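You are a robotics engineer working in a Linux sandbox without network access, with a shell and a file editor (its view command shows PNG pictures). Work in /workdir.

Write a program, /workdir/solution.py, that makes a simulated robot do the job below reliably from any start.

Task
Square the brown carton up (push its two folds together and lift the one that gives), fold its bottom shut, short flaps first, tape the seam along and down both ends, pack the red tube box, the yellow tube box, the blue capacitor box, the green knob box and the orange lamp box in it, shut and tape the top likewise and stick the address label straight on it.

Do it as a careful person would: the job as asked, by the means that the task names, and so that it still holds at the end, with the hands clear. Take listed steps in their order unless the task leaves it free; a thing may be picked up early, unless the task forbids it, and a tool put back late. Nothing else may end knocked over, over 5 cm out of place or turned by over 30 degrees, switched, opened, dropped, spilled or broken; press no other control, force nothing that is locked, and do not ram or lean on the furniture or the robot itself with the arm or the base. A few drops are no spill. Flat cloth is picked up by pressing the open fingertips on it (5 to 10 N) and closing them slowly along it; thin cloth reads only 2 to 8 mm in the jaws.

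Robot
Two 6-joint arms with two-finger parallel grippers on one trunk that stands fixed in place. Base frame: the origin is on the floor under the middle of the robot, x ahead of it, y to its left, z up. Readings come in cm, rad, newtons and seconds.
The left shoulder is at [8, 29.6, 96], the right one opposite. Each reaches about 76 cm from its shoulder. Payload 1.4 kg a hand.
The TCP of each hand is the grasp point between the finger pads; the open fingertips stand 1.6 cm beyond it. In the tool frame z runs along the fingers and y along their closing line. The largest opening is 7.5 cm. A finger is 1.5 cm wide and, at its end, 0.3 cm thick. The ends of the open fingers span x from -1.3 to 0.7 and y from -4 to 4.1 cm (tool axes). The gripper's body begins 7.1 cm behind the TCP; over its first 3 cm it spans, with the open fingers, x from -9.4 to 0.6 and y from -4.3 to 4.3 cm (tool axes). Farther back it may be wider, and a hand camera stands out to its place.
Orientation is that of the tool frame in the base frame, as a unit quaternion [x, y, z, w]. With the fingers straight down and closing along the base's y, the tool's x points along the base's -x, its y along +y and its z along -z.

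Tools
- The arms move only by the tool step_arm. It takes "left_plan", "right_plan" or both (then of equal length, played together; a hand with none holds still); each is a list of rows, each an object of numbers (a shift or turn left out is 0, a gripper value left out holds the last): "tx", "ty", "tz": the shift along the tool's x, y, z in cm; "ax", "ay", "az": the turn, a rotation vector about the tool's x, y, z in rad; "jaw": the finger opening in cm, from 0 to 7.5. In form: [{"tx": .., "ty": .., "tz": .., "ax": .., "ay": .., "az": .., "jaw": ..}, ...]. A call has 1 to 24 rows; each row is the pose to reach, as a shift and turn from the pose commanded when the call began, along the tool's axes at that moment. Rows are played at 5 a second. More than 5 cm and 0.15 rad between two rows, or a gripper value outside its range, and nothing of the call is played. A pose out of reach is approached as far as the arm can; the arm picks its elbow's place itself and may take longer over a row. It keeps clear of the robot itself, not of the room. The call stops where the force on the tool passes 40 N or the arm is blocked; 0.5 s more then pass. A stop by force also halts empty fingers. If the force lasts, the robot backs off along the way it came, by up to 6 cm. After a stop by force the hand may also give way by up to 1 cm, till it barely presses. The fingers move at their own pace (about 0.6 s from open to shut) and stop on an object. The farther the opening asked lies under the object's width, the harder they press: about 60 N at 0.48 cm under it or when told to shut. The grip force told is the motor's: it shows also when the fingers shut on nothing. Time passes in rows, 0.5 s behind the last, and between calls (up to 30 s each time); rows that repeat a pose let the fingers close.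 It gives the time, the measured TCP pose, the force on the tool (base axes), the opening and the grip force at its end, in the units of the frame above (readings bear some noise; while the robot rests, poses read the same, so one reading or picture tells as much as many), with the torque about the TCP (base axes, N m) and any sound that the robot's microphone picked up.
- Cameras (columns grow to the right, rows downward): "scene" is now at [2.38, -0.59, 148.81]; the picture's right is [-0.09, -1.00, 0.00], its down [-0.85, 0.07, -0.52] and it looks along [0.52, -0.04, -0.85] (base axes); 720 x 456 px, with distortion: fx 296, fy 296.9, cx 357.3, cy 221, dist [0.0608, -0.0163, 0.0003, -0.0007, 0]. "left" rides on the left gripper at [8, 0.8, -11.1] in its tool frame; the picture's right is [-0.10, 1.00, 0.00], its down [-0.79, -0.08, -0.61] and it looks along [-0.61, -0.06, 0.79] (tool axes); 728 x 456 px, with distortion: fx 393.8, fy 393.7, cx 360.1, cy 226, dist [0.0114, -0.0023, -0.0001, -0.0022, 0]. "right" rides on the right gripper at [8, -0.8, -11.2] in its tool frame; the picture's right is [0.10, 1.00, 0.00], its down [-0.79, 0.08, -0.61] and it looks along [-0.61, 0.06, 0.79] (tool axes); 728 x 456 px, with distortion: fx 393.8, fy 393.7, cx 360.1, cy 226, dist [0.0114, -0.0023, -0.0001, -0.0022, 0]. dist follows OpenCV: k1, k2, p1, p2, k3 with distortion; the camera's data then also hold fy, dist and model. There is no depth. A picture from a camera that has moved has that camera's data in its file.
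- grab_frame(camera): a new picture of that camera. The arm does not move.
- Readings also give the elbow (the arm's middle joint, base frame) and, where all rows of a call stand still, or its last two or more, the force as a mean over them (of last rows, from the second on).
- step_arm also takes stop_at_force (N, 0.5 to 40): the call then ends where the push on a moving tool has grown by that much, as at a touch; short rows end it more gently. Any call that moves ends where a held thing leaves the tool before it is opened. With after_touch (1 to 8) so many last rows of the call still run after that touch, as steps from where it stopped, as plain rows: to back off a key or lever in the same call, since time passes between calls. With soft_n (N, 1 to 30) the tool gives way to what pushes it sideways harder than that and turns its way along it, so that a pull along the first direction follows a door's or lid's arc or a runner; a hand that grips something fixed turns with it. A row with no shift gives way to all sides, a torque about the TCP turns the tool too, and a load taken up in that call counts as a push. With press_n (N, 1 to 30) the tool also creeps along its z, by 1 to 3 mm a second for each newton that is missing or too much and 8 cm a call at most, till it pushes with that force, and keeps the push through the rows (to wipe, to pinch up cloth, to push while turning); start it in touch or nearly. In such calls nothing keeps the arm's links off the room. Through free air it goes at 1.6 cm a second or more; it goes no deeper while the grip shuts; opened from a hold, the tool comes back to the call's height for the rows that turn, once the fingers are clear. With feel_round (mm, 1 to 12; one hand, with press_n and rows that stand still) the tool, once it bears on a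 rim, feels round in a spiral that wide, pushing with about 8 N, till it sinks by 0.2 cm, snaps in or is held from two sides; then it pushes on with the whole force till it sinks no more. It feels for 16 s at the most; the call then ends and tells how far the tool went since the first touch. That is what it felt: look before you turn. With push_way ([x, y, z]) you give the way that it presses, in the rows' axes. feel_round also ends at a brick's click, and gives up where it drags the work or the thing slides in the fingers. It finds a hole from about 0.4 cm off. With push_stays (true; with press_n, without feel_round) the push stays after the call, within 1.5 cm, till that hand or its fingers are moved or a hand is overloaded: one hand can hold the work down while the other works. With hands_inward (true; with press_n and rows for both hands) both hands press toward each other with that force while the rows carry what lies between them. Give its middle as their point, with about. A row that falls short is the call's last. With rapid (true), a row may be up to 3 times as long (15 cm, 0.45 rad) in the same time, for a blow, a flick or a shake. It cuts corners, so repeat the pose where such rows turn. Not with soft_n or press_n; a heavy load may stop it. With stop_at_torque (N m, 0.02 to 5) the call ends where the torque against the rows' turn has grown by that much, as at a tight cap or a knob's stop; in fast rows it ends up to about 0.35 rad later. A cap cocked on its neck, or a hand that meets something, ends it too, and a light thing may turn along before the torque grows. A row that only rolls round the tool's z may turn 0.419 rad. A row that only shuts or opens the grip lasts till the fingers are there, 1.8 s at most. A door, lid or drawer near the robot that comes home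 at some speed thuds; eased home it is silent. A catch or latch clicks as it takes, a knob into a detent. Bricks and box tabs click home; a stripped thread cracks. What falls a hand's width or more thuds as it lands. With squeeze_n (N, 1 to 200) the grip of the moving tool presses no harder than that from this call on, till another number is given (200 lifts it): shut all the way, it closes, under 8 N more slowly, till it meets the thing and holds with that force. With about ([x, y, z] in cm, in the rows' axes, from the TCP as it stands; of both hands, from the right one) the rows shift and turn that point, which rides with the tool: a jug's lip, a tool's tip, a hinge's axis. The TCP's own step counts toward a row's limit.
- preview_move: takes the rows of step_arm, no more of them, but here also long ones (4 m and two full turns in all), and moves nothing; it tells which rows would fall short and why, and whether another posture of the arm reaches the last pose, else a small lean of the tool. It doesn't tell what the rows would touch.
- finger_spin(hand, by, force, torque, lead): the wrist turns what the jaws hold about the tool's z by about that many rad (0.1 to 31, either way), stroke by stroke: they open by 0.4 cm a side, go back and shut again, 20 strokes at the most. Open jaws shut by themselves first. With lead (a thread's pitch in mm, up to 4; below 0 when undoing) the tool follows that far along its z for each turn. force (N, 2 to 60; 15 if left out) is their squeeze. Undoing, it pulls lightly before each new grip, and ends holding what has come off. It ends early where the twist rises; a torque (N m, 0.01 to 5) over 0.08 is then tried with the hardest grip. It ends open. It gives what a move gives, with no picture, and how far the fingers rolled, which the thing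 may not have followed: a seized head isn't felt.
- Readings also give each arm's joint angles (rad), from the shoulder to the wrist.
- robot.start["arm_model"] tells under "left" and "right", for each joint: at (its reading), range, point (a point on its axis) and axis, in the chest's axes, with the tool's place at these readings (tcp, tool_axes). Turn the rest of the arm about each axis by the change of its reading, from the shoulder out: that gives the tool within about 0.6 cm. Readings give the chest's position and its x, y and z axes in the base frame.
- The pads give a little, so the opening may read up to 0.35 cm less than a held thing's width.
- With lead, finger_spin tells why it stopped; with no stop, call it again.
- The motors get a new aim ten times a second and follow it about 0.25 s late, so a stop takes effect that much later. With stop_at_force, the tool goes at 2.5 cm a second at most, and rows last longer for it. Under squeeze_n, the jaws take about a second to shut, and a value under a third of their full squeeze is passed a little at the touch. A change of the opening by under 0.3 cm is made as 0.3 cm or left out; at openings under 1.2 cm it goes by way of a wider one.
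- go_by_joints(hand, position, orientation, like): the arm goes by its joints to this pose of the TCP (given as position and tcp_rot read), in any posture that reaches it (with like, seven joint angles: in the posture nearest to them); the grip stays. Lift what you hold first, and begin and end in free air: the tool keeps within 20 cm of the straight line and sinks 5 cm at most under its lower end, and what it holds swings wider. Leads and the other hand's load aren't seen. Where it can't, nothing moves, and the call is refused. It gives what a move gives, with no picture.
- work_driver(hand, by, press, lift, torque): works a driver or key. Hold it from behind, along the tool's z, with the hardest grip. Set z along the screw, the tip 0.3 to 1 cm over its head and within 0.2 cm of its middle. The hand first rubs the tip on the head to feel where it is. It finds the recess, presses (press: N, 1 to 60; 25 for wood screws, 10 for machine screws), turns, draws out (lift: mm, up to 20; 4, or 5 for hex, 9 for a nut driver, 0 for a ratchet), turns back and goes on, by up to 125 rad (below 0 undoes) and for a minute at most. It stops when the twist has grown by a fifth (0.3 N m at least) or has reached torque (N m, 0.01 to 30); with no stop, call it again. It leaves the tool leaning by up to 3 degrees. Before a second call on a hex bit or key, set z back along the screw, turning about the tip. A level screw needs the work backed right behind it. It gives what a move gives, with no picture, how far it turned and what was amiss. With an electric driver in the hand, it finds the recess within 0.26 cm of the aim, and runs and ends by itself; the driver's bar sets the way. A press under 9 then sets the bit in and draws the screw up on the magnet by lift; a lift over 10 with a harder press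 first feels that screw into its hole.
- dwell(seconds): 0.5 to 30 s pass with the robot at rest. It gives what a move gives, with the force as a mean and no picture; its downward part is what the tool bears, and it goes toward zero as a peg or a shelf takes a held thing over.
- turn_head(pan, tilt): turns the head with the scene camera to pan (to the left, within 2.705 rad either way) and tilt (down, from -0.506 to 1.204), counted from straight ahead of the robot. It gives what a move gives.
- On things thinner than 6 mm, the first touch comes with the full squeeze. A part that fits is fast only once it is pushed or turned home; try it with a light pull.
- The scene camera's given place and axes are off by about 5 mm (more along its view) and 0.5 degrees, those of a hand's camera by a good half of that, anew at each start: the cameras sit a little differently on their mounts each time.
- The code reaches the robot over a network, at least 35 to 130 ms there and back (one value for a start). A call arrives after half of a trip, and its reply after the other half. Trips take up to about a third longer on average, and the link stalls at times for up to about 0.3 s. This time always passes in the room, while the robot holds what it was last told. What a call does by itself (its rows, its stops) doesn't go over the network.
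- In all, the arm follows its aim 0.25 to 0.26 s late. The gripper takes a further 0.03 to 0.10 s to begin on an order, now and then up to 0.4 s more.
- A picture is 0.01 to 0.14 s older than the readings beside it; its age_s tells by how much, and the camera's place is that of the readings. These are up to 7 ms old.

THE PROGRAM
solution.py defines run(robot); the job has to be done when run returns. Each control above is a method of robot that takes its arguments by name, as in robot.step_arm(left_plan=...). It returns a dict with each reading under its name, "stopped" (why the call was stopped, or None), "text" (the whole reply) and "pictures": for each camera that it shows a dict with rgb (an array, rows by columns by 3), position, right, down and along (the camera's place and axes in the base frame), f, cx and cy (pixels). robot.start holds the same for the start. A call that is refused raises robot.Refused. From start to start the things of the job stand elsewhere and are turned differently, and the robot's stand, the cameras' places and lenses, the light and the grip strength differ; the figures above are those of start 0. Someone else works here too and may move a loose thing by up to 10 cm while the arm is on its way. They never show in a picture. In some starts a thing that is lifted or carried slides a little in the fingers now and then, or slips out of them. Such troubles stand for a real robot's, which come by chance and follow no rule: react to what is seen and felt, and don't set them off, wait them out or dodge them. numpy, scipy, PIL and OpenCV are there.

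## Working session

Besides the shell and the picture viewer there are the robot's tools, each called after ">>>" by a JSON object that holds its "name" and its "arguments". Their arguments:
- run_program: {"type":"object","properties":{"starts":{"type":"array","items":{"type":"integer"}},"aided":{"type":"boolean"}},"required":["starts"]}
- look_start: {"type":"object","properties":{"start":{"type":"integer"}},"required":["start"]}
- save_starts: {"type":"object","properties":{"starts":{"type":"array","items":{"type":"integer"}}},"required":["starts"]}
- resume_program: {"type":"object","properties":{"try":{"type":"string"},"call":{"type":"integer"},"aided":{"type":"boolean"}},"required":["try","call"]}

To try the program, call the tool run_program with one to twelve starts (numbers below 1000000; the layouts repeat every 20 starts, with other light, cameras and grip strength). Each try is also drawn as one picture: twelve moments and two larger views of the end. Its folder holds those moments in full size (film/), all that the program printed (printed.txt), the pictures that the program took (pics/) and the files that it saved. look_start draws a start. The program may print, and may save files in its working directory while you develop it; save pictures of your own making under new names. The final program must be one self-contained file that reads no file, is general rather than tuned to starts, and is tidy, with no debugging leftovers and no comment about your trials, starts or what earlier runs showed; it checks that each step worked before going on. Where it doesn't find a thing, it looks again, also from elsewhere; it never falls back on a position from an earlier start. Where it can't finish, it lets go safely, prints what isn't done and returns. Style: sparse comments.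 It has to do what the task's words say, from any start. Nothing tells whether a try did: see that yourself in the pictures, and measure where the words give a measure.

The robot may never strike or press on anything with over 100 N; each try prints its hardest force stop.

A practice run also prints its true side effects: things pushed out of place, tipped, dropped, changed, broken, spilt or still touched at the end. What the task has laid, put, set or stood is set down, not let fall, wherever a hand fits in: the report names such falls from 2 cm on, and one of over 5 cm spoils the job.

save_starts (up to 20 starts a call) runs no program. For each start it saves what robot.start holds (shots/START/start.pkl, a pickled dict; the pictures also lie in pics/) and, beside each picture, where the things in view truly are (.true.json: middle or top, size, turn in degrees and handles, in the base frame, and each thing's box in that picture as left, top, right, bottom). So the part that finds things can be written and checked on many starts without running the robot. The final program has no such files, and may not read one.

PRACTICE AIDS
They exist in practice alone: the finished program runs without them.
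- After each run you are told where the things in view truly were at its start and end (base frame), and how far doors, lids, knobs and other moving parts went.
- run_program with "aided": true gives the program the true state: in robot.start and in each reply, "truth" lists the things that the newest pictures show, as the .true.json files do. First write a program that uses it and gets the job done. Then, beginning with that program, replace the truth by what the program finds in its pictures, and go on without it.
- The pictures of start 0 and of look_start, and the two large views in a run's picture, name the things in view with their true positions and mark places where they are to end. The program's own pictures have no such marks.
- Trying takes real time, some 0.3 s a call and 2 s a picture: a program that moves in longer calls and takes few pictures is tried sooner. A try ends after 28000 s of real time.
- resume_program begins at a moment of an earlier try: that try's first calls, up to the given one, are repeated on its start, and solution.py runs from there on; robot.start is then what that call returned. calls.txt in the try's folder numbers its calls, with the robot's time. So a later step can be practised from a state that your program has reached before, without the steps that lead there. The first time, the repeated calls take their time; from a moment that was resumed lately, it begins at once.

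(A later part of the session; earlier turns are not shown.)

```bash
cd /workdir && sed -n 1,470p src/d_job.py
```

```text
# ---------------------------------------------------------------- the job

FLOOR = TABLE + 0.8
LANES = -2.4, 3
PACKING_TILTS, ALL_TILTS = (25, 15), (25, 15, 0, 35, 45, -10)
ROLLER, GUN_WEIGHT = vec(10.7, -6.1, 0), vec(-0.8, -1, 0)
GUN_BALLS = np.array([[0, 0, 0, 5.6], [6.7, -4.8, 0, 2.8], [10.2, -5.4, 0, 3]] + [[x, -2.8, 0, 1.8] for x in (-17.5, -14.5, -11.5)])
TAPING_GRIP = vec(-7.7, -2.8, -0.4), ry(-15) @ rz(180) @ DOWN
TURNING_GRIP = vec(-9.3, -2.8, -0.3), ry(-20) @ DOWN
LABEL_GRIP = tip(vec(-3.7, 0, 0), ry(-65) @ rz(-90) @ DOWN)
LABEL_PLACE = -3.8
BULK = {'gun': {'gun': cuboid([-18.8, 5], [-5, 5], [-2.9, 3.1]), 'roller': cuboid([4, 11.8], [-7.4, -2.5], [-2.9, 3.1])},
        'label': {'label': cuboid([-5.7, 5.7], [-3.8, 3.8], [-0.3, 0.3]), 'feeder': cuboid([-2.7, 12.6], [-5.3, 5.3], [-7.5, 1.5])},
        'paper': {f'paper {k}': cuboid([-a, a], [-b, b], [0, 30]) for k, (a, b) in enumerate(((6.2, 2.6), (4.9, 4.9), (2.6, 6.2)))},
        **{name: {name: cuboid(*zip(-size / 2, size / 2))} for name, size in BOXES.items()}}


def standoff(pose):
    """Where a hand sees what it would take at this pose."""
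    return compose(pose, (vec(3.5, 0, -9), np.eye(3)))


def approach(pose):
    return [standoff(pose), raised(pose, 3.5), pose]


class Job:
    def __init__(self, body, sight):
        self.body, self.sight = body, sight
        self.left, self.right = self.arms = body.arms
        self.room, self.poses = body.room, sight.poses
        self.unpacked, self.intrusions = list(BOXES), {}
        self.piles = {arm: [0, 0] for arm in self.arms}
        self.carton = self.bench = self.edges = self.gun_home = self.gun_spot = self.roller = None

    # ---- getting about

    def rate(self, arm, way, without=()):
        """How well a list of poses is within reach and clear of the room: 1.2 at best, bad below 0."""
        solved = [arm.solve(*pose) for pose in way]
        reach = np.degrees(min(room for _, room in solved)) / 8
        return reach - 100 if reach < 0.3 else min(1.2, reach, *map(self.body.gauge(arm, without), [q for q, _ in solved]))

    def best(self, arm, options, way, without=()):
        """The option whose way rates best, the earlier of equals."""
        most, choice = -np.inf, None
        for k, option in enumerate(options):
            if most < 1.2 - 0.005 * k and (rating := self.rate(arm, way(option), without) - 0.005 * k) > most:
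                most, choice = rating, option
        return choice

    def rest(self, *arms):
        for arm in arms or self.arms:
            if not arm.busy:
                self.body.travel(arm, HOME)

    def recover(self):
        """Lifts the hands, sets down what they carry and takes them out of the way; a hand on the seam stays."""
        for arm in self.arms:
            if arm.width < 0.8:
                self.drop_cargo(arm)
            if arm.busy:
                self.hold()
            elif np.abs(arm.goal - HOME).max() > 0.2:
                self.body.shift(arm, 8 * unit(2 * Z - arm.target[1][:, 2]))
                self.body.realign(arm)
        for arm in self.arms:
            if arm.cargo:
                self.lay_gun(self.gun_spot) if arm.cargo[0] == 'gun' else self.set_down(arm, [self.stage()])
        self.rest()

    def give_up(self):
        self.left.busy = False
        for _ in range(2):
            try:
                return self.recover()
            except (Failed, self.body.robot.Refused) as trouble:
                print(f'Cannot clear the hands: {trouble}')

    def drop_cargo(self, arm):
        arm.cargo, arm.weight, arm.held = None, None, arm.held[:0]

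    def tried(self, action, *args):
        """Whether an action went through; if not, the hands are made ready for another go."""
        try:
            action(*args)
            return True
        except Failed as trouble:
            print(f'Trying again: {trouble}')
            self.recover()
            return False

    def attempt(self, action, *args):
        if not any(self.tried(action, *args) for _ in range(3)):
            action(*args)

    # ---- knowing the room

    def note(self, name, pose=None):
        """Keeps a thing's pose, also as an obstacle."""
        pose = self.poses[name] = pose or self.poses[name]
        if name == 'label':
            pose = self.poses[name] = pose[0], rz(wrap(heading(pose[1]), 180))
        self.room.update({part: around(pose, corners) for part, corners in BULK[name].items()})
        return pose

    def place(self, carton):
        self.carton, self.room['carton'] = carton, carton.block
        self.poses['carton'], self.sight.shapes['carton'] = carton.base, carton.shape

    def survey(self):
        body, room = self.body, self.room
        unknown = {'far': block(98, 0, 0, 50, 80, 31), 'low': block(50, 0, 0, 50, 80, 12), 'wall': block(0, 94, 0, 100, 50, 90)}
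        room.update(unknown)
        body.note(body.robot.turn_head(pan=0, tilt=0.98))
        self.rest()
        views = self.sight.calibrate()
        for name in THINGS:
            if not (self.sight.spot(name, views) or self.sight.spot(name, self.sight.sweep())):
                raise Failed(f'the {name} is nowhere to be seen')
        del room['far'], room['low']
        x, y, _ = self.poses['table'][0]
        self.edges = x - TABLE_HALF[0], y + TABLE_HALF[1], y - TABLE_HALF[1]
        room['wall'] = block(0, self.edges[1] + 50, 0, 100, 50, 90)
        room['card'] = *compose(self.poses['card'], (vec(7.7, 0, 13.3), ry(30))), vec(0.8, 21.4, 15.4)
        for name in ('gun', 'paper', 'label', *BOXES):
            self.note(name)
        self.place(self.sight.flat_carton(views))
        self.bench = max(product(np.arange(41, 33, -1.0), np.arange(0, -6, -1.0)), key=self.bench_merit)

    def bench_merit(self, spot):
        x, y = spot
        wrist = np.linalg.norm(self.poses['paper'][0][:2] - (x + 9.3, y + 34.7)) - 10
        return min(self.leeway(block(x, y, 0, 14, 12.6)), wrist, x - self.edges[0] - 9, 1.5) + 0.05 * x + 0.15 * y

    @property
    def aslant(self):
        """The carton's place and yaw at which the wrists can do the long flaps and the label."""
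        return max(self.bench[0] - 1.5, 37), min(self.bench[1], -3), 19

    def leeway(self, zone):
        """Distance of a zone from the things that have to stay where they are."""
        P, R, _ = self.room['card']
        card = P - 10 * R[:, 2], R, vec(0.8, 21.4, 5.4)
        return min(apart(zone, other) for other in (card, self.room['label'], self.room['feeder'], self.room['paper 1']))

    def search(self, name):
        self.rest()
        if not self.sight.spot(name, self.sight.sweep()):
            raise Failed(f'the {name} is nowhere to be seen')
        return self.note(name)

    def look(self):
        """Measures the carton, with the hands out of the way."""
        self.rest()
        view = self.sight.shoot()
        guesses, fits = [self.carton], []
        if self.carton.stance == 'flat' and self.carton.angle > 2:
            guesses = [replace(self.carton, angle=angle) for angle in range(3, 106, 4)]
        for reach, swing in ((5, 20), (14, 60), (26, 30)):
            fits += [self.sight.carton(view, guess, reach, swing) for guess in guesses]
            carton, score = max(fits, key=lambda fit: fit[1])
            if score > 0.5:
                break
        if score < 0.42:
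            raise Failed(f'the carton is not {self.carton.stance} as it should be')
        self.place(carton)
        self.catch_up(view)
        return view

    def catch_up(self, view):
        """Notes the boxes that someone has moved."""
        for name in (name for name in self.unpacked if name in self.room):
            pose, score = self.sight.measure(name, view, 12)
            if score > 0.6 and np.linalg.norm(pose[0] - self.poses[name][0]) > 1.5:
                self.note(name, pose)

    def shows(self, view, carton):
        """Whether a view shows this state of the carton rather than the one last noted."""
        found, score = self.sight.carton(view, carton)
        if not carton.flaps:
            return view.taped(found.seam, range(-8, 9, 2)).mean() > 0.5
        return score > self.sight.carton(view, self.carton)[1]

    def reach_for(self, arm, name, grips, opening):
        """Looks at a thing from close by and brings the open hand round it; gives the grip taken."""
        body, without = self.body, ['table', *BULK[name]]
        for _ in range(5):
            before = self.poses[name]
            grip = self.best(arm, grips, lambda g: approach(compose(before, g)), without)
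            body.travel(arm, standoff(compose(before, grip)), jaw=7)
            if not self.sight.spot(name, [self.sight.shoot(arm)], 12):
                self.search(name)
                continue
            P, R = self.poses[name]
            pose = self.note(name, (P, before[1] @ rz(wrap(heading(R) - heading(before[1]), 360 if name == 'gun' else 180))))
            if np.linalg.norm(P - before[0]) < 2 and pose[1][:, 0] @ before[1][:, 0] > 0.98:
                break
        else:
            raise Failed(f'the {name} is not where it seemed to be')
        pose = compose(pose, grip)
        body.move(arm, raised(pose, 3.5), speed=1.5, jaws={arm: opening})
        body.settle(arm)
        body.move(arm, pose, speed=0.8)
        return grip

    def stroke(self, ways, force):
        """Sets closed fingertips down on something and draws it along lists of poses."""
        body = self.body
        for arm, way in ways.items():
            body.travel(arm, raised(way[0], 4), jaw=0)
        body.glide({arm: raised(way[0], 1.5) for arm, way in ways.items()}, speed=1)
        body.settle(*ways)
        body.glide({arm: way[0] for arm, way in ways.items()}, speed=0.6)
        body.press({arm: -force * Z for arm in ways})
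        rows = [[(b, force * (0.5 * unit(b[0] - a[0] + 1e-6) - Z)) for a, b in zip(way, way[1:])] for way in ways.values()]
        body.track([dict(zip(ways, row)) for row in zip(*rows)])
        body.press({arm: 0 * Z for arm in ways}, 4)
        body.glide({arm: raised(way[-1], 5) for arm, way in ways.items()})

    # ---- squaring up

    def flat_way(self, goal):
        """The flat carton's way to a goal: it turns about its middle before, while or after it shifts."""
        start, middle = self.carton, sum(FOLDS) / 2 * Y
        ends = [placed(carton.base, middle) for carton in (start, goal)]
        n = 4 + int(np.linalg.norm(ends[1] - ends[0]) + abs(goal.yaw - start.yaw) / 3)
        ways = []
        for shifting, turning in (((0, 1), (0, 1)), ((0, 0.35), (0.25, 1)), ((0.5, 1), (0, 0.5))):
            ways.append([])
            for share in np.linspace(0, 1, n):
                yaw = np.interp(share, turning, (start.yaw, goal.yaw))
                x, y, _ = ends[0] + (ends[1] - ends[0]) * np.interp(share, shifting, (0, 1)) - rz(yaw) @ middle
                ways[-1].append(Carton('flat', x, y, yaw))
        return max(ways, key=lambda way: sum(min(self.leeway(carton.block), 1.5) for carton in way))

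    def lay_out(self):
        """Clears the bench and draws the flat carton onto it."""
        x, y = min(self.bench[0], 38), self.bench[1]
        while x > 32.5 and self.leeway(block(x, y + 4, 0, 13.6, 16.3)) < 0.7:
            x -= 0.5
        goal = replace(self.carton, x=x, y=y, yaw=0)
        for _ in range(4):
            way = self.flat_way(goal)
            self.make_room([carton.block for carton in way[len(way) // 4::3] + [goal]] + [block(x, y - 31, 0, 7, 9)])
            self.look()
            if self.carton.near(goal, *((2, 5.5) if self.carton.angle < 5 else (4, 10))):
                return self.fetch_far_boxes()
            way = self.flat_way(goal)

            def poses(arm, point):
                points = [placed(carton.base, vec(*point, 1.1)) for carton in way]
                return [tip(P, rz(np.degrees(np.arctan2(*(P - arm.base)[1::-1]))) @ ry(-6) @ DOWN) for P in points]
            ways = {}
            for arm in self.arms:
                points = [(a, sum(FOLDS) / 2 - arm.sign * b) for b in (17, 14, 11, 8, 5) for a in (0, -10, 10)]
                ways[arm] = poses(arm, self.best(arm, points, lambda point: poses(arm, point)[::2], ['carton', 'table']))
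            self.stroke(ways, 8)
            self.place(goal)
            self.look()
        raise Failed('the flat carton does not slide')

    def push_folds(self, height, force):
        """Pushes the two folds together, lifts the right one and bends the corners past square, so that they stay."""
        body, left, right, c = self.body, self.left, self.right, self.carton
        (a, b), W, opening = FOLDS, rz(c.yaw), 2 * height - 0.6

        def stop(y, z, fy=0, fz=0):
            return compose(c.base, tip(vec(0, y, z), rx(-35) @ ry(-10) @ DOWN)), W @ vec(0, fy, fz)

        def corner(angle, fy=0, fz=0, dy=0, dz=0):
            """The upper finger at the right fold: first its edge, then its face, leaning over the corner."""
            tilt, lean, beyond = (np.interp(angle, [12, 45, 90, 135], v) for v in ([30, -8, -28, -33], [10, 15, 25, 33], [0, 1.5, 2.2, 2.2]))
            G = rx(tilt) @ ry(-lean) @ DOWN
            point = vec(0, a - FOLDS[0] + b + 17 + dy, level + dz) - 17 * rx(-angle) @ Y
            return compose(c.base, (point - G @ vec(0, opening / 2 + 0.3 + 0.2 * beyond, TIP - beyond), G)), W @ vec(0, fy, fz)

        def both(angle, force, **shift):
            _, fy, fz = force * unit(24 * Y + 17 * rx(-angle) @ Y)
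            return {left: stop(a, low, -0.8 * fy, -5), right: corner(angle, fy, fz, **shift)}

        def span():
            P, R = right.pose()
            return np.linalg.norm(left.tip - P - R @ vec(0, opening / 2, TIP))
        # The fold gives only to a push at the height of its crease: the lower fingertip on the table sets that.
        flat, level = c.angle < 6, height - 0.6
        angle = 2 if flat else c.angle
        body.travel(left, stop(a + 0.9, 4)[0], jaw=0)
        body.travel(right, corner(angle, dy=-0.7 if flat else -2, dz=3.8 * flat)[0], jaw=opening)
        body.jaws({right: opening})
        body.settle(left, right)
        body.track([{left: stop(a + 0.9, h + 0.2), right: corner(angle, dy=-0.7, dz=h * flat)} for h in steps(3.8, 0, 6)])
        body.press({left: -6 * Z, right: -2.5 * flat * Z}, 4)
        _, a, low = placed(inverse(c.base), left.tip) - 0.25 * Y
        gap = a - FOLDS[0] + 0.7
        body.track([{left: stop(a + 0.25, low, -4 * s, -6), right: corner(angle, 6 * s * flat, -2.5 * flat, dy=gap * (s - 1))} for s in steps(0, 1, 8)])
        a += 0.25
        if flat:
            before = span()
            body.track([both(x, 8) for x in steps(2, 9, 5)] + [both(9, f) for f in steps(8, force, 6)]
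                       + [both(x, np.interp(x, [14, 28], [force, 7])) for x in steps(9, 30, 14)])
            if span() > before - 0.6:
                body.track([both(x, 3) for x in steps(30, 3, 10)])
                body.glide({left: stop(a + 2, 3)[0], right: corner(2, dy=-2, dz=3)[0]}, speed=0.6)
                return print('Trying again: the fold does not give')
            angle = 30
        self.place(replace(c, angle=90))
        body.track([both(x, np.interp(x - angle, [0, 15], [7 if flat else 2, 6])) for x in steps(angle, 88, 3 + int(88 - angle) // 3)])
        body.press({left: W @ vec(0, -2, -4), right: W @ vec(0, 4, -10)})
        body.press({left: 0 * Z})
        body.move(left, stop(a + 4, 4)[0], speed=0.7)
        body.move(left, stop(a + 10, 16)[0])
        self.rest(left)
        body.track([{right: corner(x, np.interp(x, [88, 112], [4, 0]), -np.interp(x, [88, 112, 138], [10, 8, 6]))} for x in steps(88, 138, 22)])
        body.wait(10)
        body.track([{right: corner(x, 0, -np.interp(x, [85, 138], [0, 4]), dz=np.interp(x, [65, 90], [2, 0]))} for x in steps(138, 65, 24)])
        body.shift(right, W @ vec(0, -3, 4), speed=0.8)

    def square_up(self):
        for height, force in ((0.95, 18), (1.1, 21), (0.85, 24), (1.2, 24), (1, 26)):
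            self.attempt(self.lay_out)
            self.tried(self.push_folds, height, force)
            self.look()
            if self.carton.angle > 68:
                return self.place(replace(self.carton, stance='lying', flaps=4))
        raise Failed('the carton does not square up')

    # ---- moving the carton

    def flank(self, arm, cartons, depth):
        """How an open hand leans against its end of the carton."""
        options = [ry(pitch) @ rx(arm.sign * lean) @ rz(roll) @ DOWN for roll in (-90, 90) for lean in (45, 35) for pitch in (0, -8)]
        return self.best(arm, options, lambda R: [c.at(vec(0, -arm.sign * (LONG + 3), depth), R) for c in cartons], ['carton'])

    def slide(self, goal):
        """Takes the carton between both open hands and slides it."""
        body, start = self.body, self.carton
        depth = -7 if start.stance == 'inverted' else -2.5
        grips = {arm: self.flank(arm, (start, goal), depth) for arm in self.arms}

        def hands(carton, gap, force=0, up=0):
            return {arm: carton.push(vec(0, -arm.sign * (LONG + 0.2 + gap), depth + up), R, arm.sign * force * Y)
                    for arm, R in grips.items()}
        for arm, (pose, _) in hands(start, 4, up=4).items():
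            body.travel(arm, pose, jaw=6)
        n = 3 + int(np.linalg.norm(goal.middle - start.middle) + abs(goal.yaw - start.yaw) / 3)
        body.track([hands(start, g, up=max(0, 2 * g - 4)) for g in steps(4, 0, 8)] + [hands(start, 0, f) for f in steps(0, 8, 4)]
                   + [hands(start.toward(goal, s), 0, 8) for s in steps(0, 1, n)]
                   + [hands(goal, 0, f) for f in steps(8, 0, 4)] + [hands(goal, g, up=g) for g in steps(0, 4, 5)])
        self.place(goal)
        self.look()

    def bring(self, x, y, yaw, cm, degrees):
        goal = replace(self.carton, x=x, y=y, yaw=yaw)
        for share in (1, 1.5):
            if not self.carton.near(goal, cm, degrees):
                self.slide(self.carton.toward(goal, share))
        if not self.carton.near(goal, cm + 2, degrees + 5):
            raise Failed('the carton does not slide')

    def spin(self, by):
        """One clockwise stroke with a fingertip at each of two opposite corners."""
        body, start = self.body, self.carton
        normal = wrap(start.yaw + 65, 90) - 65
        wall, half = (SHORT, LONG) if abs(wrap(normal - start.yaw, 180)) < 45 else (LONG, SHORT)
        by = min(by, normal + 118)
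        drift = vec(self.aslant[0] + 1, self.bench[1]) - start.middle[:2]
        drift *= min(1, by / 25 / max(np.linalg.norm(drift), 0.1))
        goal = replace(start, x=start.x + drift[0], y=start.y + drift[1], yaw=start.yaw - by)

        def pose(arm, R, share, gap=0, up=0):
            frame = start.toward(goal, share).frame[0], rz(normal - by * share)
            return compose(frame, tip(vec(arm.sign * (wall + 0.7 + gap), -arm.sign * (half - 3.2), up - 2.5), R))
        options = {self.right: [rz(a) @ ry(-b) @ rz(c) @ DOWN for a, b, c in ((105, 45, 0), (105, 40, -30), (90, 30, -30))],
                   self.left: [rz(a) @ ry(-b) @ rz(c) @ DOWN for a, b, c in ((45, 45, 0), (60, 40, 0), (30, 50, -30), (45, 40, 30), (45, 30, 0), (45, 20, 0))]}
        grips = {arm: self.best(arm, Rs, lambda R: [pose(arm, R, s, 2.5 * (s in (0, 1))) for s in np.linspace(0, 1, 7)], ['carton'])
                 for arm, Rs in options.items()}

        def hands(*args):
            return {arm: (pose(arm, R, *args), None) for arm, R in grips.items()}
        for arm, (P, _) in hands(0, 2.5, 5).items():
            body.travel(arm, P, jaw=0)
        body.track([hands(0, 2.5, z) for z in steps(5, 0, 4)] + [hands(0, g) for g in steps(2.5, 0, 4)]
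                   + [hands(s) for s in steps(0, 1, 2 + int(by / 3.5))]
                   + [hands(1, g) for g in steps(0, 2, 3)] + [hands(1, 2, z) for z in steps(0, 5, 4)])
        self.place(goal)
        self.look()

    def turn_round(self, yaw):
        """Half a turn on the table; the carton's frame is then turned back, to about this yaw."""
        for _ in range(6):
            if self.carton.yaw + 180 < yaw + 12:
                return self.place(replace(self.carton, yaw=self.carton.yaw + 180))
            self.spin(self.carton.yaw + 183 - yaw)
        raise Failed('the carton does not turn')

    def tumble(self, stance, flaps, pitch, grip):
        """Lifts the carton between both hands at grip (ahead of, above its middle) and rolls it by pitch."""
        self.make_room()
        body, start, goal = self.body, self.carton, Carton(stance, *self.bench, 0, flaps)
        ends = (start.middle + rz(start.yaw) @ vec(grip[0], 0, grip[1]), goal.middle + ry(pitch) @ vec(grip[0], 0, grip[1]))
        high = max(ends[0][2], ends[1][2]) + (4.5 if 'inverted' in (start.stance, stance) else 4)

        def hands(way, share, gap=0, force=0, z=None, weight=0):
            carton = start.toward(goal, way)
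            W = rz(carton.yaw)
            point = carton.middle + W @ ry(pitch * share) @ vec(grip[0], 0, grip[1])
            point[2] = (ends[int(share)][2] if z is None else z) + max(0, 2 * gap - 3)
            return {arm: (tip(point - arm.sign * (LONG + 0.2 + gap) * W[:, 1],
                              W @ ry(middle + pitch * (share - 0.5)) @ rx(arm.sign * (78 - 2 * gap)) @ rz(-arm.sign * 90) @ DOWN),
                          arm.sign * force * W[:, 1] + weight * Z) for arm in self.arms}

        def carried(s):
            return hands(np.interp(s, [0.04, 0.3], [0, 1]), np.interp(s, [0.12, 0.88], [0, 1]), 0, 10, weight=1.3,
                         z=np.interp(s, [0, 0.28, 0.72, 1], [ends[0][2], high, high, ends[1][2] + 1]))
        merits, gauges = {}, {arm: body.gauge(arm, ['carton', 'table']) for arm in self.arms}
        for middle in range(-42, -13, 4):
            frames = [hands(0, 0, 3.5), *map(carried, np.linspace(0, 1, 9)), hands(1, 1, 2)]
            solved = [(arm, *arm.solve(*pose)) for frame in frames for arm, (pose, _) in frame.items()]
            merits[middle] = sum(min(room - 0.15, 0) + 0.1 * min(gauges[arm](q) - 0.5, 0) for arm, q, room in solved)
        middle = max(merits, key=lambda m: merits[m] - 1e-4 * abs(m + 30))
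        for arm, (pose, _) in hands(0, 0, 3.5).items():
            body.travel(arm, pose, jaw=4)
        body.track([hands(0, 0, g) for g in steps(3.5, 0, 10)] + [hands(0, 0, 0, f) for f in steps(0, 10, 6)])
        floor = ends[1][2] - 0.3
        body.track([carried(s) for s in steps(0, 1, 38)] + [hands(1, 1, 0, 10, floor + u, u) for u in steps(1.3, 0, 5)])
        body.track([hands(1, 1, 0, f, floor) for f in steps(10, 0, 5)] + [hands(1, 1, g) for g in steps(0, 3.5, 7)])
        self.place(goal)
        if self.shows(self.look(), start):
            self.place(start)
            self.look()
            raise Failed('the carton has not turned over')

    def turn_bottom_up(self):
        self.attempt(self.tumble, 'inverted', 4, 90, (0, 0))

    def stand_upright(self):
        self.attempt(self.tumble, 'lying', 0, -90, (0, -1.3))
        self.attempt(self.tumble, 'upright', 4, -90, (2.6, 2.5))

    # ---- boxes

    def box_grips(self, name, tilts):
        size = BOXES[name]
        return [(rz(flip) @ vec(along, 0, 2.4 - size[2] / 2), rz(flip) @ ry(-tilt) @ DOWN)
                for tilt in tilts for along in (0, -size[0] / 5, size[0] / 5) for flip in (0, 180)]

    def room_to_grip(self, arm, name, pose, tilts):
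        arm.width, width = min(BOXES[name][1] + 2.2, 7.5), arm.width
        rating = max(self.rate(arm, approach(compose(pose, grip)), [name, 'table']) for grip in self.box_grips(name, tilts))
        arm.width = width
        return rating

    def packable(self, arm, name, pose):
        """How well a box can be taken from this pose once the carton stands upright."""
        self.room['upright'] = Carton('upright', *self.bench, 0, 4).block
        rating = self.room_to_grip(arm, name, pose, PACKING_TILTS)
        del self.room['upright']
        return rating

    def arm_for(self, name, tilts):
        pose = self.poses[name]
        arm = max(self.arms, key=lambda a: min(self.room_to_grip(a, name, pose, tilts), 0.5) - 0.2 * a.sign * np.sign(pose[0][1] + 10))
        self.rest(self.right if arm is self.left else self.left)
        return arm

    def draw_out(self, name):
        """Draws a box by its top to where the fingers fit round it."""
```

```bash
cd /workdir && sed -n 470,930p src/d_job.py; cat src/e_run.py
```

```text
        """Draws a box by its top to where the fingers fit round it."""
        body, (P, R, half) = self.body, self.room[name]
        others = [solid for k, solid in self.room.items() if k not in (name, 'table', 'platform')]

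        def way(shift, G):
            P, R, half = self.room[name]
            behind = 0.4 * shift / np.abs(shift @ R / half).max()
            return [tip(P + half[2] * Z - behind + k * shift, G) for k in np.linspace(0, 1, 4 + int(np.linalg.norm(shift) * 1.5))]

        def poses(*option):
            path = way(*option)
            return [standoff(path[0]), raised(path[0], 4), *path[::6], path[-1]]
        body.jaws({arm: 0 for arm in self.arms})
        shifts = [length * rz(angle) @ X for angle in range(0, 360, 12) for length in (5, 8, 11, 14)]
        shifts = [s for s in shifts if all(apart((P + k * s, R, half), other) > 0.3 for k in (0.3, 0.65, 1) for other in others)]
        shifts.sort(key=lambda s: 0.03 * np.linalg.norm(s) - min(
            max(self.room_to_grip(arm, name, (P + k * s, R), ALL_TILTS[:4]) for arm in self.arms) for k in (0.8, 1)))
        for shift, arm in product(shifts, sorted(self.arms, key=lambda a: a.sign * P[1])):
            # Leaning fingertips hold well only along their closing line.
            angle = np.degrees(np.arctan2(shift[1], shift[0]))
            grips = [rz(angle + skew + 90 * side) @ rx(side * lean) @ DOWN
                     for skew in (0, -15, 15) for lean in (25, 35, 45, 55, -25) for side in (1, -1)]
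            grips += [arm.hand(swing, lean) for lean in (0, -10, 10) for swing in (0, 30, -30, 60, -60)]
            G = self.best(arm, grips, lambda G: poses(shift, G), [name, 'table'])
            if self.rate(arm, poses(shift, G), [name, 'table']) > 0:
                break
        else:
            raise Failed(f'the {name} box is out of reach')
        self.rest()
        body.travel(arm, standoff(way(shift, G)[0]))
        if not self.sight.spot(name, [self.sight.shoot(arm)], 3):
            raise Failed(f'the {name} box is not where it seemed to be')
        self.note(name)
        self.stroke({arm: way(shift, G)}, 5)
        self.search(name)

    def pick(self, arm, name, tilts):
        """Takes a box by its sides with the fingers leaning along it."""
        body, size = self.body, BOXES[name]
        opening = min(size[1] + 2.2, 7.5)
        body.jaws({arm: opening})
        grip = self.reach_for(arm, name, self.box_grips(name, tilts), opening)
        body.jaws({arm: 0}, squeeze_n=14)
        if not size[2] - 0.7 < arm.width < size[1] + 0.5:
            body.jaws({arm: opening})
            raise Failed(f'the fingers missed the {name} box')
        P, R = inverse(grip)
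        arm.held = np.array([[*(P + R[:, 0] * x), 3] for x in np.linspace(-1, 1, 3) * (size[0] / 2 - 1.5)])
        arm.cargo = name, compose((0 * Z, rz(0 if grip[1][0, 0] < 0 else 180)), grip)
        del self.room[name]
        P, R = arm.target
        ways = [[(P + aside * k + up * Z, R) for k, up in ((0.4, 1), (1, 2), (1, 4), (1, 7))]
                for aside in [0 * X] + [2.5 * rz(a) @ X for a in range(0, 360, 45)]]
        body.track([{arm: (pose, None)} for pose in self.best(arm, ways, lambda way: way[1:], ['table']) for _ in range(2)])

    def release(self, arm, by):
        if arm.width < 0.8:
            raise Failed(f'the {arm.cargo[0]} box slipped out')
        self.body.jaws({arm: min(arm.width + by, 7.5)})
        self.drop_cargo(arm)

    def on_table(self, solid):
        (x, y, _), R, half = solid
        (near, left, right), (dx, dy, _) = self.edges, np.abs(R) @ half
        return x - dx > near + 1 and right + 1 < y - dy and y + dy < left - 0.5

    def free_spot(self, arm, name, grip, zones):
        """A place for a box well out of the way, with room for the fingers beside it and beside its neighbours."""
        half, corridor = BOXES[name] / 2, self.corridor()
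        others = zones + [(P, R, h + vec(0.7, 2.7, 0) * (k in BOXES) + 2 * (k == 'gun'))
                          for k, (P, R, h) in self.room.items() if k not in ('table', 'platform')]
        spots = []
        for x in np.arange(22, 64, 1.5):
            for y in -arm.sign * np.arange(12, 58, 1.5):
                for spot in (block(x, y, yaw, *half[:2], 2 * half[2]) for yaw in (0, 90, 45, 135)):
                    if self.on_table(spot) and all(apart(spot, other) > 0.5 for other in others):
                        spots.append((min(apart(spot, corridor), 1) + 0.03 * abs(y) - 0.02 * x, *spot[:2]))
        spots.sort(key=lambda s: -s[0])
        arm.width, width = min(arm.width + 2.2, 7.5), arm.width
        most, best = -np.inf, None
        for merit, P, R in spots:
            for pose in ((P, R @ rz(flip)) for flip in (0, 180) if merit > most):
                rating = self.rate(arm, approach(compose(pose, grip)) + [raised(compose(pose, grip), 8)], ['table'])
                if rating > 0.2 and (worth := merit + 2 * min(rating, self.packable(arm, name, pose), 0.8) - 1.6) > most:
                    most, best = worth, pose
        arm.width = width
        if not best:
            raise Failed(f'no place to put the {name} box aside')
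        return best

    def set_down(self, arm, zones):
        body, (name, grip) = self.body, arm.cargo
        self.catch_up(self.sight.shoot())
        pose = self.free_spot(arm, name, grip, zones)
        body.travel(arm, raised(compose(pose, grip), 7))
        body.move(arm, raised(compose(pose, grip), 2), speed=1.2)
        body.settle(arm)
        body.move(arm, compose(pose, grip), speed=0.5)
        self.release(arm, 2)
        body.shift(arm, 8 * Z)
        self.note(name, pose)
        self.intrusions[name] = min(apart(self.room[name], self.corridor()) - 1, 0)

    def put_aside(self, name, zones):
        for _ in range(3):
            arm = self.arm_for(name, ALL_TILTS)
            if self.room_to_grip(arm, name, self.poses[name], ALL_TILTS) > -0.2:
                break
            self.draw_out(name)
        self.pick(arm, name, ALL_TILTS)
        self.set_down(arm, zones)

    def stage(self):
        """Where the carton is turned."""
        return block(self.bench[0], self.bench[1] + 1, 0, 16.5, 17)

    def corridor(self):
        """Where the hands come low when they roll the carton over."""
        return block(self.bench[0] + 3, self.bench[1] + 2, 0, 8.5, 37.5)

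    def make_room(self, more=()):
        zones = [self.stage(), *more]
        for name in sorted(self.unpacked, key=lambda n: -abs(self.poses[n][0][1])):
            box = self.room[name]
            if min(apart(box, zone) for zone in zones) < -0.3 or apart(box, self.corridor()) < self.intrusions.get(name, 0):
                self.attempt(self.put_aside, name, zones)
        self.rest()

    def fetch_far_boxes(self):
        """Fetches the boxes that the upright carton would cut off."""
        for name in self.unpacked:
            if name not in self.intrusions and max(self.packable(arm, name, self.poses[name]) for arm in self.arms) < 0:
                self.attempt(self.put_aside, name, [self.stage(), block(self.carton.x, self.carton.y - 31, 0, 7, 9)])
        self.rest()

    def pack_box(self, name):
        if max(self.packable(arm, name, self.poses[name]) for arm in self.arms) < -0.3:
            self.put_aside(name, [self.stage()])
        body, c, arm, size = self.body, self.carton, self.arm_for(name, PACKING_TILTS), BOXES[name]
        self.pick(arm, name, PACKING_TILTS)
        ((along, _, up), G), piles = arm.cargo[1], self.piles[arm]
        lane = int(piles[1] < piles[0] - 0.5)
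        y = min(1 + 0.165 * np.degrees(np.arcsin(G[0, 2])), 11.1 - size[0] / 2 + along)
        R = rz(c.yaw + arm.sign * 90) @ G
        P = vec(c.x, c.y, FLOOR + piles[lane] + size[2] / 2 + up) + rz(c.yaw) @ vec(LANES[lane], arm.sign * y, 0)
        above, inside = (vec(P[0], P[1], 100), ry(-20) @ R), (vec(P[0], P[1], 90), R)
        body.travel(arm, above)
        body.move(arm, inside, speed=1.2)
        body.settle(arm)
        body.move(arm, (P + 2 * Z, R), speed=1.2)
        body.move(arm, (P, R), speed=0.5)
        height = size[2] if arm.width > size[1] - 0.6 else size[1]
        self.release(arm, 1)
        piles[lane] += height
        self.unpacked.remove(name)
        body.move(arm, inside, above, speed=1.5)

    def pack(self):
        while self.unpacked:
            self.attempt(lambda name: name in self.unpacked and self.pack_box(name), self.unpacked[0])
        self.look()

    # ---- flaps

    def bend_short_flaps(self):
        """Creases both short flaps inward, far enough that they stay low."""
        self.bring(*self.bench, 0, 3, 6)
        body, c = self.body, self.carton
        angles = [130 if not any(piles) else 125 if max(piles) < 5.5 else 102 for piles in map(self.piles.get, self.arms[::-1])]

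        def hand(arm, a, out):
            s, k = np.sin(np.radians(a)), np.cos(np.radians(a))
            return c.at(vec(0, -arm.sign * (LONG - 0.1 - 6.5 * s + (0.4 + out) * k), 6.5 * k + (0.4 + out) * s - 0.35),
                        ry(-5) @ rx(arm.sign * np.interp(a, [0, 90], [60, 35])) @ rz(arm.sign * 90) @ DOWN)

        def hands(a, out=0):
            return {arm: (hand(arm, min(a, most), out), None) for arm, most in zip(self.arms, angles)}
        for arm, (pose, _) in hands(0, 4).items():
            body.travel(arm, pose, jaw=0)
        body.track([hands(a) for a in steps(-25, max(angles), 25)])
        body.wait(12)
        body.track([hands(a) for a in steps(max(angles), 65, 8)] + [hands(65, out) for out in steps(0, 7, 4)])
        self.place(replace(c, flaps=2))
        if self.shows(self.look(), c):
            self.place(replace(self.carton, flaps=4))
            raise Failed('the short flaps still stand')

    def ramp(self, side, angle, up=0, y=5.8, force=0):
        """The left hand's belly on the edge of the near (+1) or far (-1) long flap, which it folds by bearing down."""
        arm = self.left
        R = (arm.hand(85, np.interp(angle, [10, 50, 90], [42, 58, 72]), -90) if side > 0
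             else arm.hand(90, 70, np.interp(angle, [20, 60], [62, 72])))
        edge = R @ vec(-7.8, -2.1 * np.sign(R[2, 1]), -7.1)
        a = np.radians(angle)
        slope = min(np.arctan2(edge[2], side * edge[0]), np.pi / 2 - a)
        point = vec(side * (FLAP * np.sin(a) - SHORT - 3.2 * np.cos(slope)), y, FLAP * np.cos(a) + 0.2 + up - 3.2 * np.sin(slope))
        way = vec(side * np.sin(slope) * np.interp(angle, [20, 50], [1, 0.3]), 0, -np.cos(slope))
        return self.carton.push(point, R, force * 4.4 / np.sin(slope + max(a, 0.175)) * way)

    def fold(self, side, *angles):
        """Folds a long flap through these angles, bearing down harder where it lags."""
        body, arm = self.body, self.left

        def lag():
            P, R = arm.target
            return arm.tip[2] - P[2] - TIP * R[2, 2]
        for first, last in zip(angles, angles[1:]):
            body.track([{arm: self.ramp(side, a, force=min(1.3, 0.3 + a / 14))} for a in steps(first, last, (last - first) // 4)])
            for force in (1.7, 2.1, 2.5):
                if lag() > 0.7:
                    body.track([{arm: self.ramp(side, last, force=force)}] * 3)
        if lag() > 1.6:
            raise Failed('a long flap does not fold')

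    def shut(self):
        """Folds the long flaps over the short ones and leaves the left hand on the seam."""
        self.bring(*self.aslant, 2.5, 5)
        body, c, left, right = self.body, self.carton, self.left, self.right
        R = ry(-5) @ rx(42) @ rz(-90) @ DOWN
        body.travel(left, self.ramp(-1, 0, 4, y=16)[0], jaw=0)
        body.travel(right, c.at(vec(-2.5, -6, 10), R), jaw=0)
        body.move(right, c.at(vec(-3, 6.5, 7), R))
        body.track([{right: c.push(vec(-3, 6.5, z), R, -np.interp(z, [-0.8, 3], [3.5, 0]) * Z)} for z in steps(7, -0.8, 10)])
        body.move(left, self.ramp(-1, 0, 3)[0], self.ramp(-1, 0, 0.3)[0], speed=1.2)
        self.fold(-1, 0, 32, 52)
        body.move(right, c.at(vec(-3.5, 6.5, 2.5), R), c.at(vec(-3.5, -15, 4), ry(-8) @ R))
        self.fold(-1, 52, 90)
        R = right.hand(70, 50)
        body.move(right, c.at(vec(3, -6, 4), R))
        body.track([{right: c.push(vec(3, -6, z), R, -np.interp(z, [0.4, 2], [10, 0]) * Z)} for z in steps(4, 0.4, 7)])
        if abs(right.tip[2] - c.frame[0][2] - 0.3) > 1.5:
            raise Failed('the far flap is not under the finger')
        body.move(left, self.ramp(-1, 90, 3)[0], self.ramp(-1, 90, 5, y=16)[0])
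        body.travel(left, self.best(left, [self.ramp(1, 0, 3, y)[0] for y in (16, 13, 10, 7)], lambda pose: [pose], ['carton']))
        body.move(left, self.ramp(1, 0, 3)[0], self.ramp(1, 0, 0.3)[0], speed=1.2)
        self.fold(1, 0, 32, 52, 90)
        self.hold()
        body.shift(right, vec(0, -5, 6), speed=1.2)
        self.place(replace(c, flaps=0))
        if left.tip[2] > c.frame[0][2] + 1.8:
            raise Failed('the long flaps do not shut')
        self.look()

    def hold(self, force=13):
        self.body.press({self.left: -force * Z}, at=vec(-3.5, 0, -1.5))
        self.left.busy = True

    def hold_again(self):
        self.body.travel(self.left, self.ramp(1, 90, 6, y=12)[0], jaw=0)
        self.body.move(self.left, self.ramp(1, 90, 2)[0], self.ramp(1, 90)[0], speed=1.2)
        self.hold()

    def let_go(self):
        self.left.busy = False
        self.body.press({self.left: 0 * Z}, 3, at=vec(-3.5, 0, -1.5))
        self.body.shift(self.left, rz(self.carton.yaw) @ vec(0, 3, 4))

    # ---- tape

    def take_gun(self, grip):
        body, arm = self.body, self.right
        body.jaws({arm: 4.6})
        self.reach_for(arm, 'gun', [grip], 4.6)
        self.gun_home = self.gun_home or self.poses['gun']
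        body.jaws({arm: 0}, squeeze_n=200)
        if not 1.5 < arm.width < 2.7:
            body.jaws({arm: 4.6})
            raise Failed('the fingers missed the tape gun')
        del self.room['gun'], self.room['roller']
        self.hold_gun(grip)
        body.shift(arm, 8 * Z, speed=1.2)

    @property
    def grip(self):
        return self.right.cargo[1]

    def hold_gun(self, grip):
        P, R = inverse(grip)
        self.right.cargo = 'gun', grip
        self.right.weight = 4 * Z, P + R @ GUN_WEIGHT
        self.right.held = np.c_[P + GUN_BALLS[:, :3] @ R.T, GUN_BALLS[:, 3]]

    def check_gun(self):
        if self.right.width < 1.5:
            raise Failed('the tape gun slipped out')

    def lay_gun(self, gun):
        body, arm = self.body, self.right
        body.travel(arm, raised(compose(gun, self.grip), 8))
        self.check_gun()
        pose = compose(gun, self.grip)
        body.move(arm, raised(pose, 1.5), speed=1.2)
        body.settle(arm)
        body.move(arm, pose, speed=0.5)
        self.drop_cargo(arm)
        self.note('gun', gun)
        body.move(arm, pose)
        body.jaws({arm: 4.6})
        body.shift(arm, 8 * Z)

    def park_gun(self):
        """Lays the gun beside the bench, turned so that the hand can take it for taping."""
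        x, y = self.bench
        others = [self.corridor(), block(x + 2.5, y - 35, 0, 5.5, 7), *(self.room[k] for k in ('card', *self.unpacked))]
        spots = [(vec(a, b, TABLE + THINGS['gun'][1]), rz(yaw)) for a in range(46, 62)
                 for b in np.arange(self.edges[2] + 6.5, -36) for yaw in (55, 65, 75)]

        def merit(spot):
            balls = [(P, np.eye(3), vec(r, r, r) * 0.9) for P, r in zip(placed(spot, GUN_BALLS[:, :3]), GUN_BALLS[:, 3])]
            hands = [compose(spot, grip) for grip in (TURNING_GRIP, TAPING_GRIP)]
            reach = min(self.right.solve(*pose)[1] for hand in hands for pose in (*approach(hand), raised(hand, 8)))
            return (min(2, *(apart(ball, other) for ball in balls for other in others)) + 15 * min(reach, 0.15)
                    + 0.3 * min(spot[0][1] - self.edges[2], 8.5)
                    - 0.03 * np.linalg.norm(spot[0][:2] - (52, -43)) - 0.01 * abs(heading(spot[1]) - 65))
        self.gun_spot = max(spots, key=merit)
        self.take_gun(TURNING_GRIP)
        self.lay_gun(self.gun_spot)

    def return_gun(self):
        self.take_gun(TURNING_GRIP)
        self.lay_gun(self.gun_home)
        if np.linalg.norm(self.search('gun')[0] - self.gun_home[0]) > 2.5:
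            raise Failed('the tape gun is not back in its place')

    def gun_at(self, y, z, tilt, ahead=0, up=0):
        """The right hand's pose and force with the roller at (y, z) in the seam's plane."""
        R = rx(-tilt) @ np.column_stack([-Z, -Y, -X])
        gun = compose(self.carton.frame, (vec(0, y, z + 0.2) - R @ ROLLER, R))
        return compose(gun, self.grip), rz(self.carton.yaw) @ vec(0, ahead, up)

    def roll(self, *legs):
        """Moves the roller on to each (y, z, tilt, push ahead, push up) in so many rows; gives what was heard."""
        points = [self.roller]
        for *point, rows in legs:
            points += steps(points[-1], point, rows)
        self.body.heard, self.roller = '', points[-1]
        self.body.track([{self.right: self.gun_at(*p)} for p in points[1:]], at=placed(inverse(self.grip), ROLLER))
        return self.body.heard

    def strip(self, force):
        """Tape from halfway up the right end, over the edge and past the middle of the seam, which the left hand holds."""
        body, arm, wall, top = self.body, self.right, -LONG - 1.2, -force - 1.5
        if not self.left.busy:
            self.hold_again()
        self.take_gun(TAPING_GRIP)
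        body.travel(arm, self.gun_at(wall - 5, -4, 0)[0])
        self.check_gun()
        self.hold_gun(self.sight.gun_grip(arm, self.grip))
        self.hold(18)
        self.roller = wall - 1.5, -4.8, 5, 0, 0
        body.move(arm, self.gun_at(*self.roller)[0], speed=1)
        body.settle(arm)
        if 'rip' not in self.roll((wall, -4.8, 5, 0, 0, 4), (wall, -4.8, 5, force, 0, 7), (wall, -1.5, 5, force - 1, 1, 8)):
            raise Failed('the tape does not take on the end')
        # The tape bridges the edge only if the roller comes down again within about 3 cm of it.
        heard = self.roll((wall, -1, 5, 1, 0, 5), (wall, 2.3, 5, 0, 0, 5), (-10.3, 2.2, 10, 0, 0, 5),
                          (-10.3, 1.2, 10, 0, -2, 3), (-10.3, 1.2, 10, 0, top, 5))
        if placed(compose(arm.pose(), inverse(self.grip)), ROLLER)[2] < self.carton.frame[0][2]:
            raise Failed('the roller did not get over the edge')
        heard += self.roll((-8.8, 1.2, 12, 1.5, top, 3), (0, 1.2, 15, 1.5, top, 14))
        if 'snap' in heard or 'rip' not in heard:
            raise Failed('the tape does not take on the seam')
        self.let_go()
        self.rest(self.left)
        self.roll((3.5, 1.2, 15, 1.5, top, 6), (3.5, 1.2, 15, 0, 0, 5), (3.5, 4, 10, 0, 0, 3), (-10, 12, 0, 0, 0, 8))
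        self.lay_gun(self.gun_spot)

    def taped(self):
        """Whether tape shows down the right end and along the right half of the seam."""
        arm, middle = self.right, placed(self.carton.end, -2.5 * Y)
        turns = [arm.hand(90 + self.carton.yaw / 2 - swing, lean) for swing in (0, 20) for lean in (35, 45)]
        self.body.travel(arm, self.best(arm, [(middle - 12 * R[:, 2], R) for R in turns], lambda pose: [pose]))
        close, wide = self.sight.shoot(arm), self.look()
        return close.taped(self.carton.end, range(-4, 0)).all() and wide.taped(self.carton.seam, range(-11, 1)).all()

    def tape_half(self):
        for force in (8.5, 9, 10, 10, 11):
            self.tried(self.strip, force)
            if not self.left.busy and self.taped():
                return
        raise Failed('the tape does not hold')

    def seal(self):
        """Shuts the flaps and tapes the seam from both ends."""
        self.attempt(self.bend_short_flaps)
        self.attempt(self.shut)
        self.tape_half()
        aim = (*self.bench, 0) if self.carton.stance == 'inverted' else self.aslant
        self.turn_round(aim[2])
        self.bring(*aim, 3, 6)
        self.tape_half()

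    # ---- label

    def label_at(self, angle, up=0, back=0):
        """The left hand's pose when the label's free end is at its place and it slopes by this angle."""
        a = np.radians(angle)
        return self.carton.at(vec(LABEL_PLACE, 9.4 * np.cos(a) - 5.7 + back, 9.4 * np.sin(a) + up), rz(-90) @ LABEL_GRIP[1])

    def peel_label(self):
        body, arm, label = self.body, self.left, self.search('label')
        P, R = compose(label, LABEL_GRIP)
        body.travel(arm, standoff((P, R)), jaw=3.5)
        body.move(arm, (P - 4 * label[1][:, 0], R), speed=1.5)
        body.settle(arm)
        body.move(arm, (P, R), speed=0.8)
        body.jaws({arm: 0}, squeeze_n=200)
        for by, speed in (((0, 0, 2), 0.4), ((-1, 0, 3), 0.5), ((-3, 0, 4), 0.7), ((-6, 0, 4), 1)):
            body.shift(arm, label[1] @ by, speed=speed)
        del self.room['label']
        arm.held = np.array([[0, -1, 6, 4], [0, -2, 9, 4]])
        body.travel(arm, self.label_at(37, 5))
        arm.held = arm.held[:0]
        self.sight.shoot()

    def stick_label(self):
        body, left, right, held = self.body, self.left, self.right, self.label_at
        self.look()
        self.peel_label()
        c, x = self.carton, LABEL_PLACE
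        body.move(left, held(37, 1), speed=1)
        body.settle(left)
        body.move(left, *(held(angle) for angle in (37, 30, 20, 10, 5)), speed=0.45)
        G = right.hand(70, 30)
        body.travel(right, c.at(vec(x, -4.3, 4), G), jaw=0)
        body.move(right, c.at(vec(x, -4.3, 0.3), G), speed=0.8)
        body.press({right: -8 * Z})
        body.move(left, held(5, 0.7), jaws={left: 1.5})
        body.move(left, held(5, 0.7, 4), speed=0.5)
        body.move(left, held(10, 4, 5), speed=1.5)
        H = self.flank(left, [c], -2.5)
        body.travel(left, c.at(vec(-2, LONG + 4, 1.5), H), jaw=6)
        body.move(left, c.at(vec(-2, LONG + 2, -2.5), H), c.at(vec(-2, LONG + 0.2, -2.5), H), speed=1)
        for lane in (x, x - 2.4, x + 2.4):
            body.move(right, raised(right.target, 1.5), c.at(vec(lane, -5, 1.8), G))
            body.move(right, c.at(vec(lane, -5, 0.3), G), speed=0.8)
            body.press({right: -6 * Z, left: rz(c.yaw) @ (-2 * Y)}, 3)
            body.track([{right: c.push(vec(lane, y, 0.3), G, vec(0, 2, -6))} for y in steps(-5, 5.6, 12)])
            body.press({right: 0 * Z, left: 0 * Z}, 3)
        body.shift(left, rz(c.yaw) @ (3 * Y))
        body.glide({arm: raised(arm.target, 5) for arm in self.arms})
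        view = self.look()
        (_, R), score = view.fit(THINGS['label'][0], compose(self.carton.frame, (vec(x, 0, 0.2), rz(90))), 4, 30)
        if score < 0.4 or abs(wrap(heading(R) - self.carton.yaw - 90, 180)) > 5:
            raise Failed('the label is not straight on the carton')

    def steps(self):
        return [('look over the table', self.survey),
                ('lay the tape gun ready', lambda: self.attempt(self.park_gun)),
                ('square the carton up', self.square_up),
                ('turn it bottom up', self.turn_bottom_up),
                ('shut and tape its bottom', self.seal),
                ('stand it upright', self.stand_upright),
                ('pack the boxes', self.pack),
                ('shut and tape its top', self.seal),
                ('put the tape gun back', lambda: self.attempt(self.return_gun)),
                ('stick the label on', self.stick_label)]


def run(robot):
    body = Body(robot)
    job = Job(body, Sight(body))
    todo = job.steps()
    while todo:
        try:
            todo[0][1]()
        except (Failed, robot.Refused) as trouble:
            print(f'Stopped: {trouble}. Not done: {", ".join(what for what, _ in todo)}.')
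            return job.give_up()
        todo.pop(0)
    print('Done.')
```

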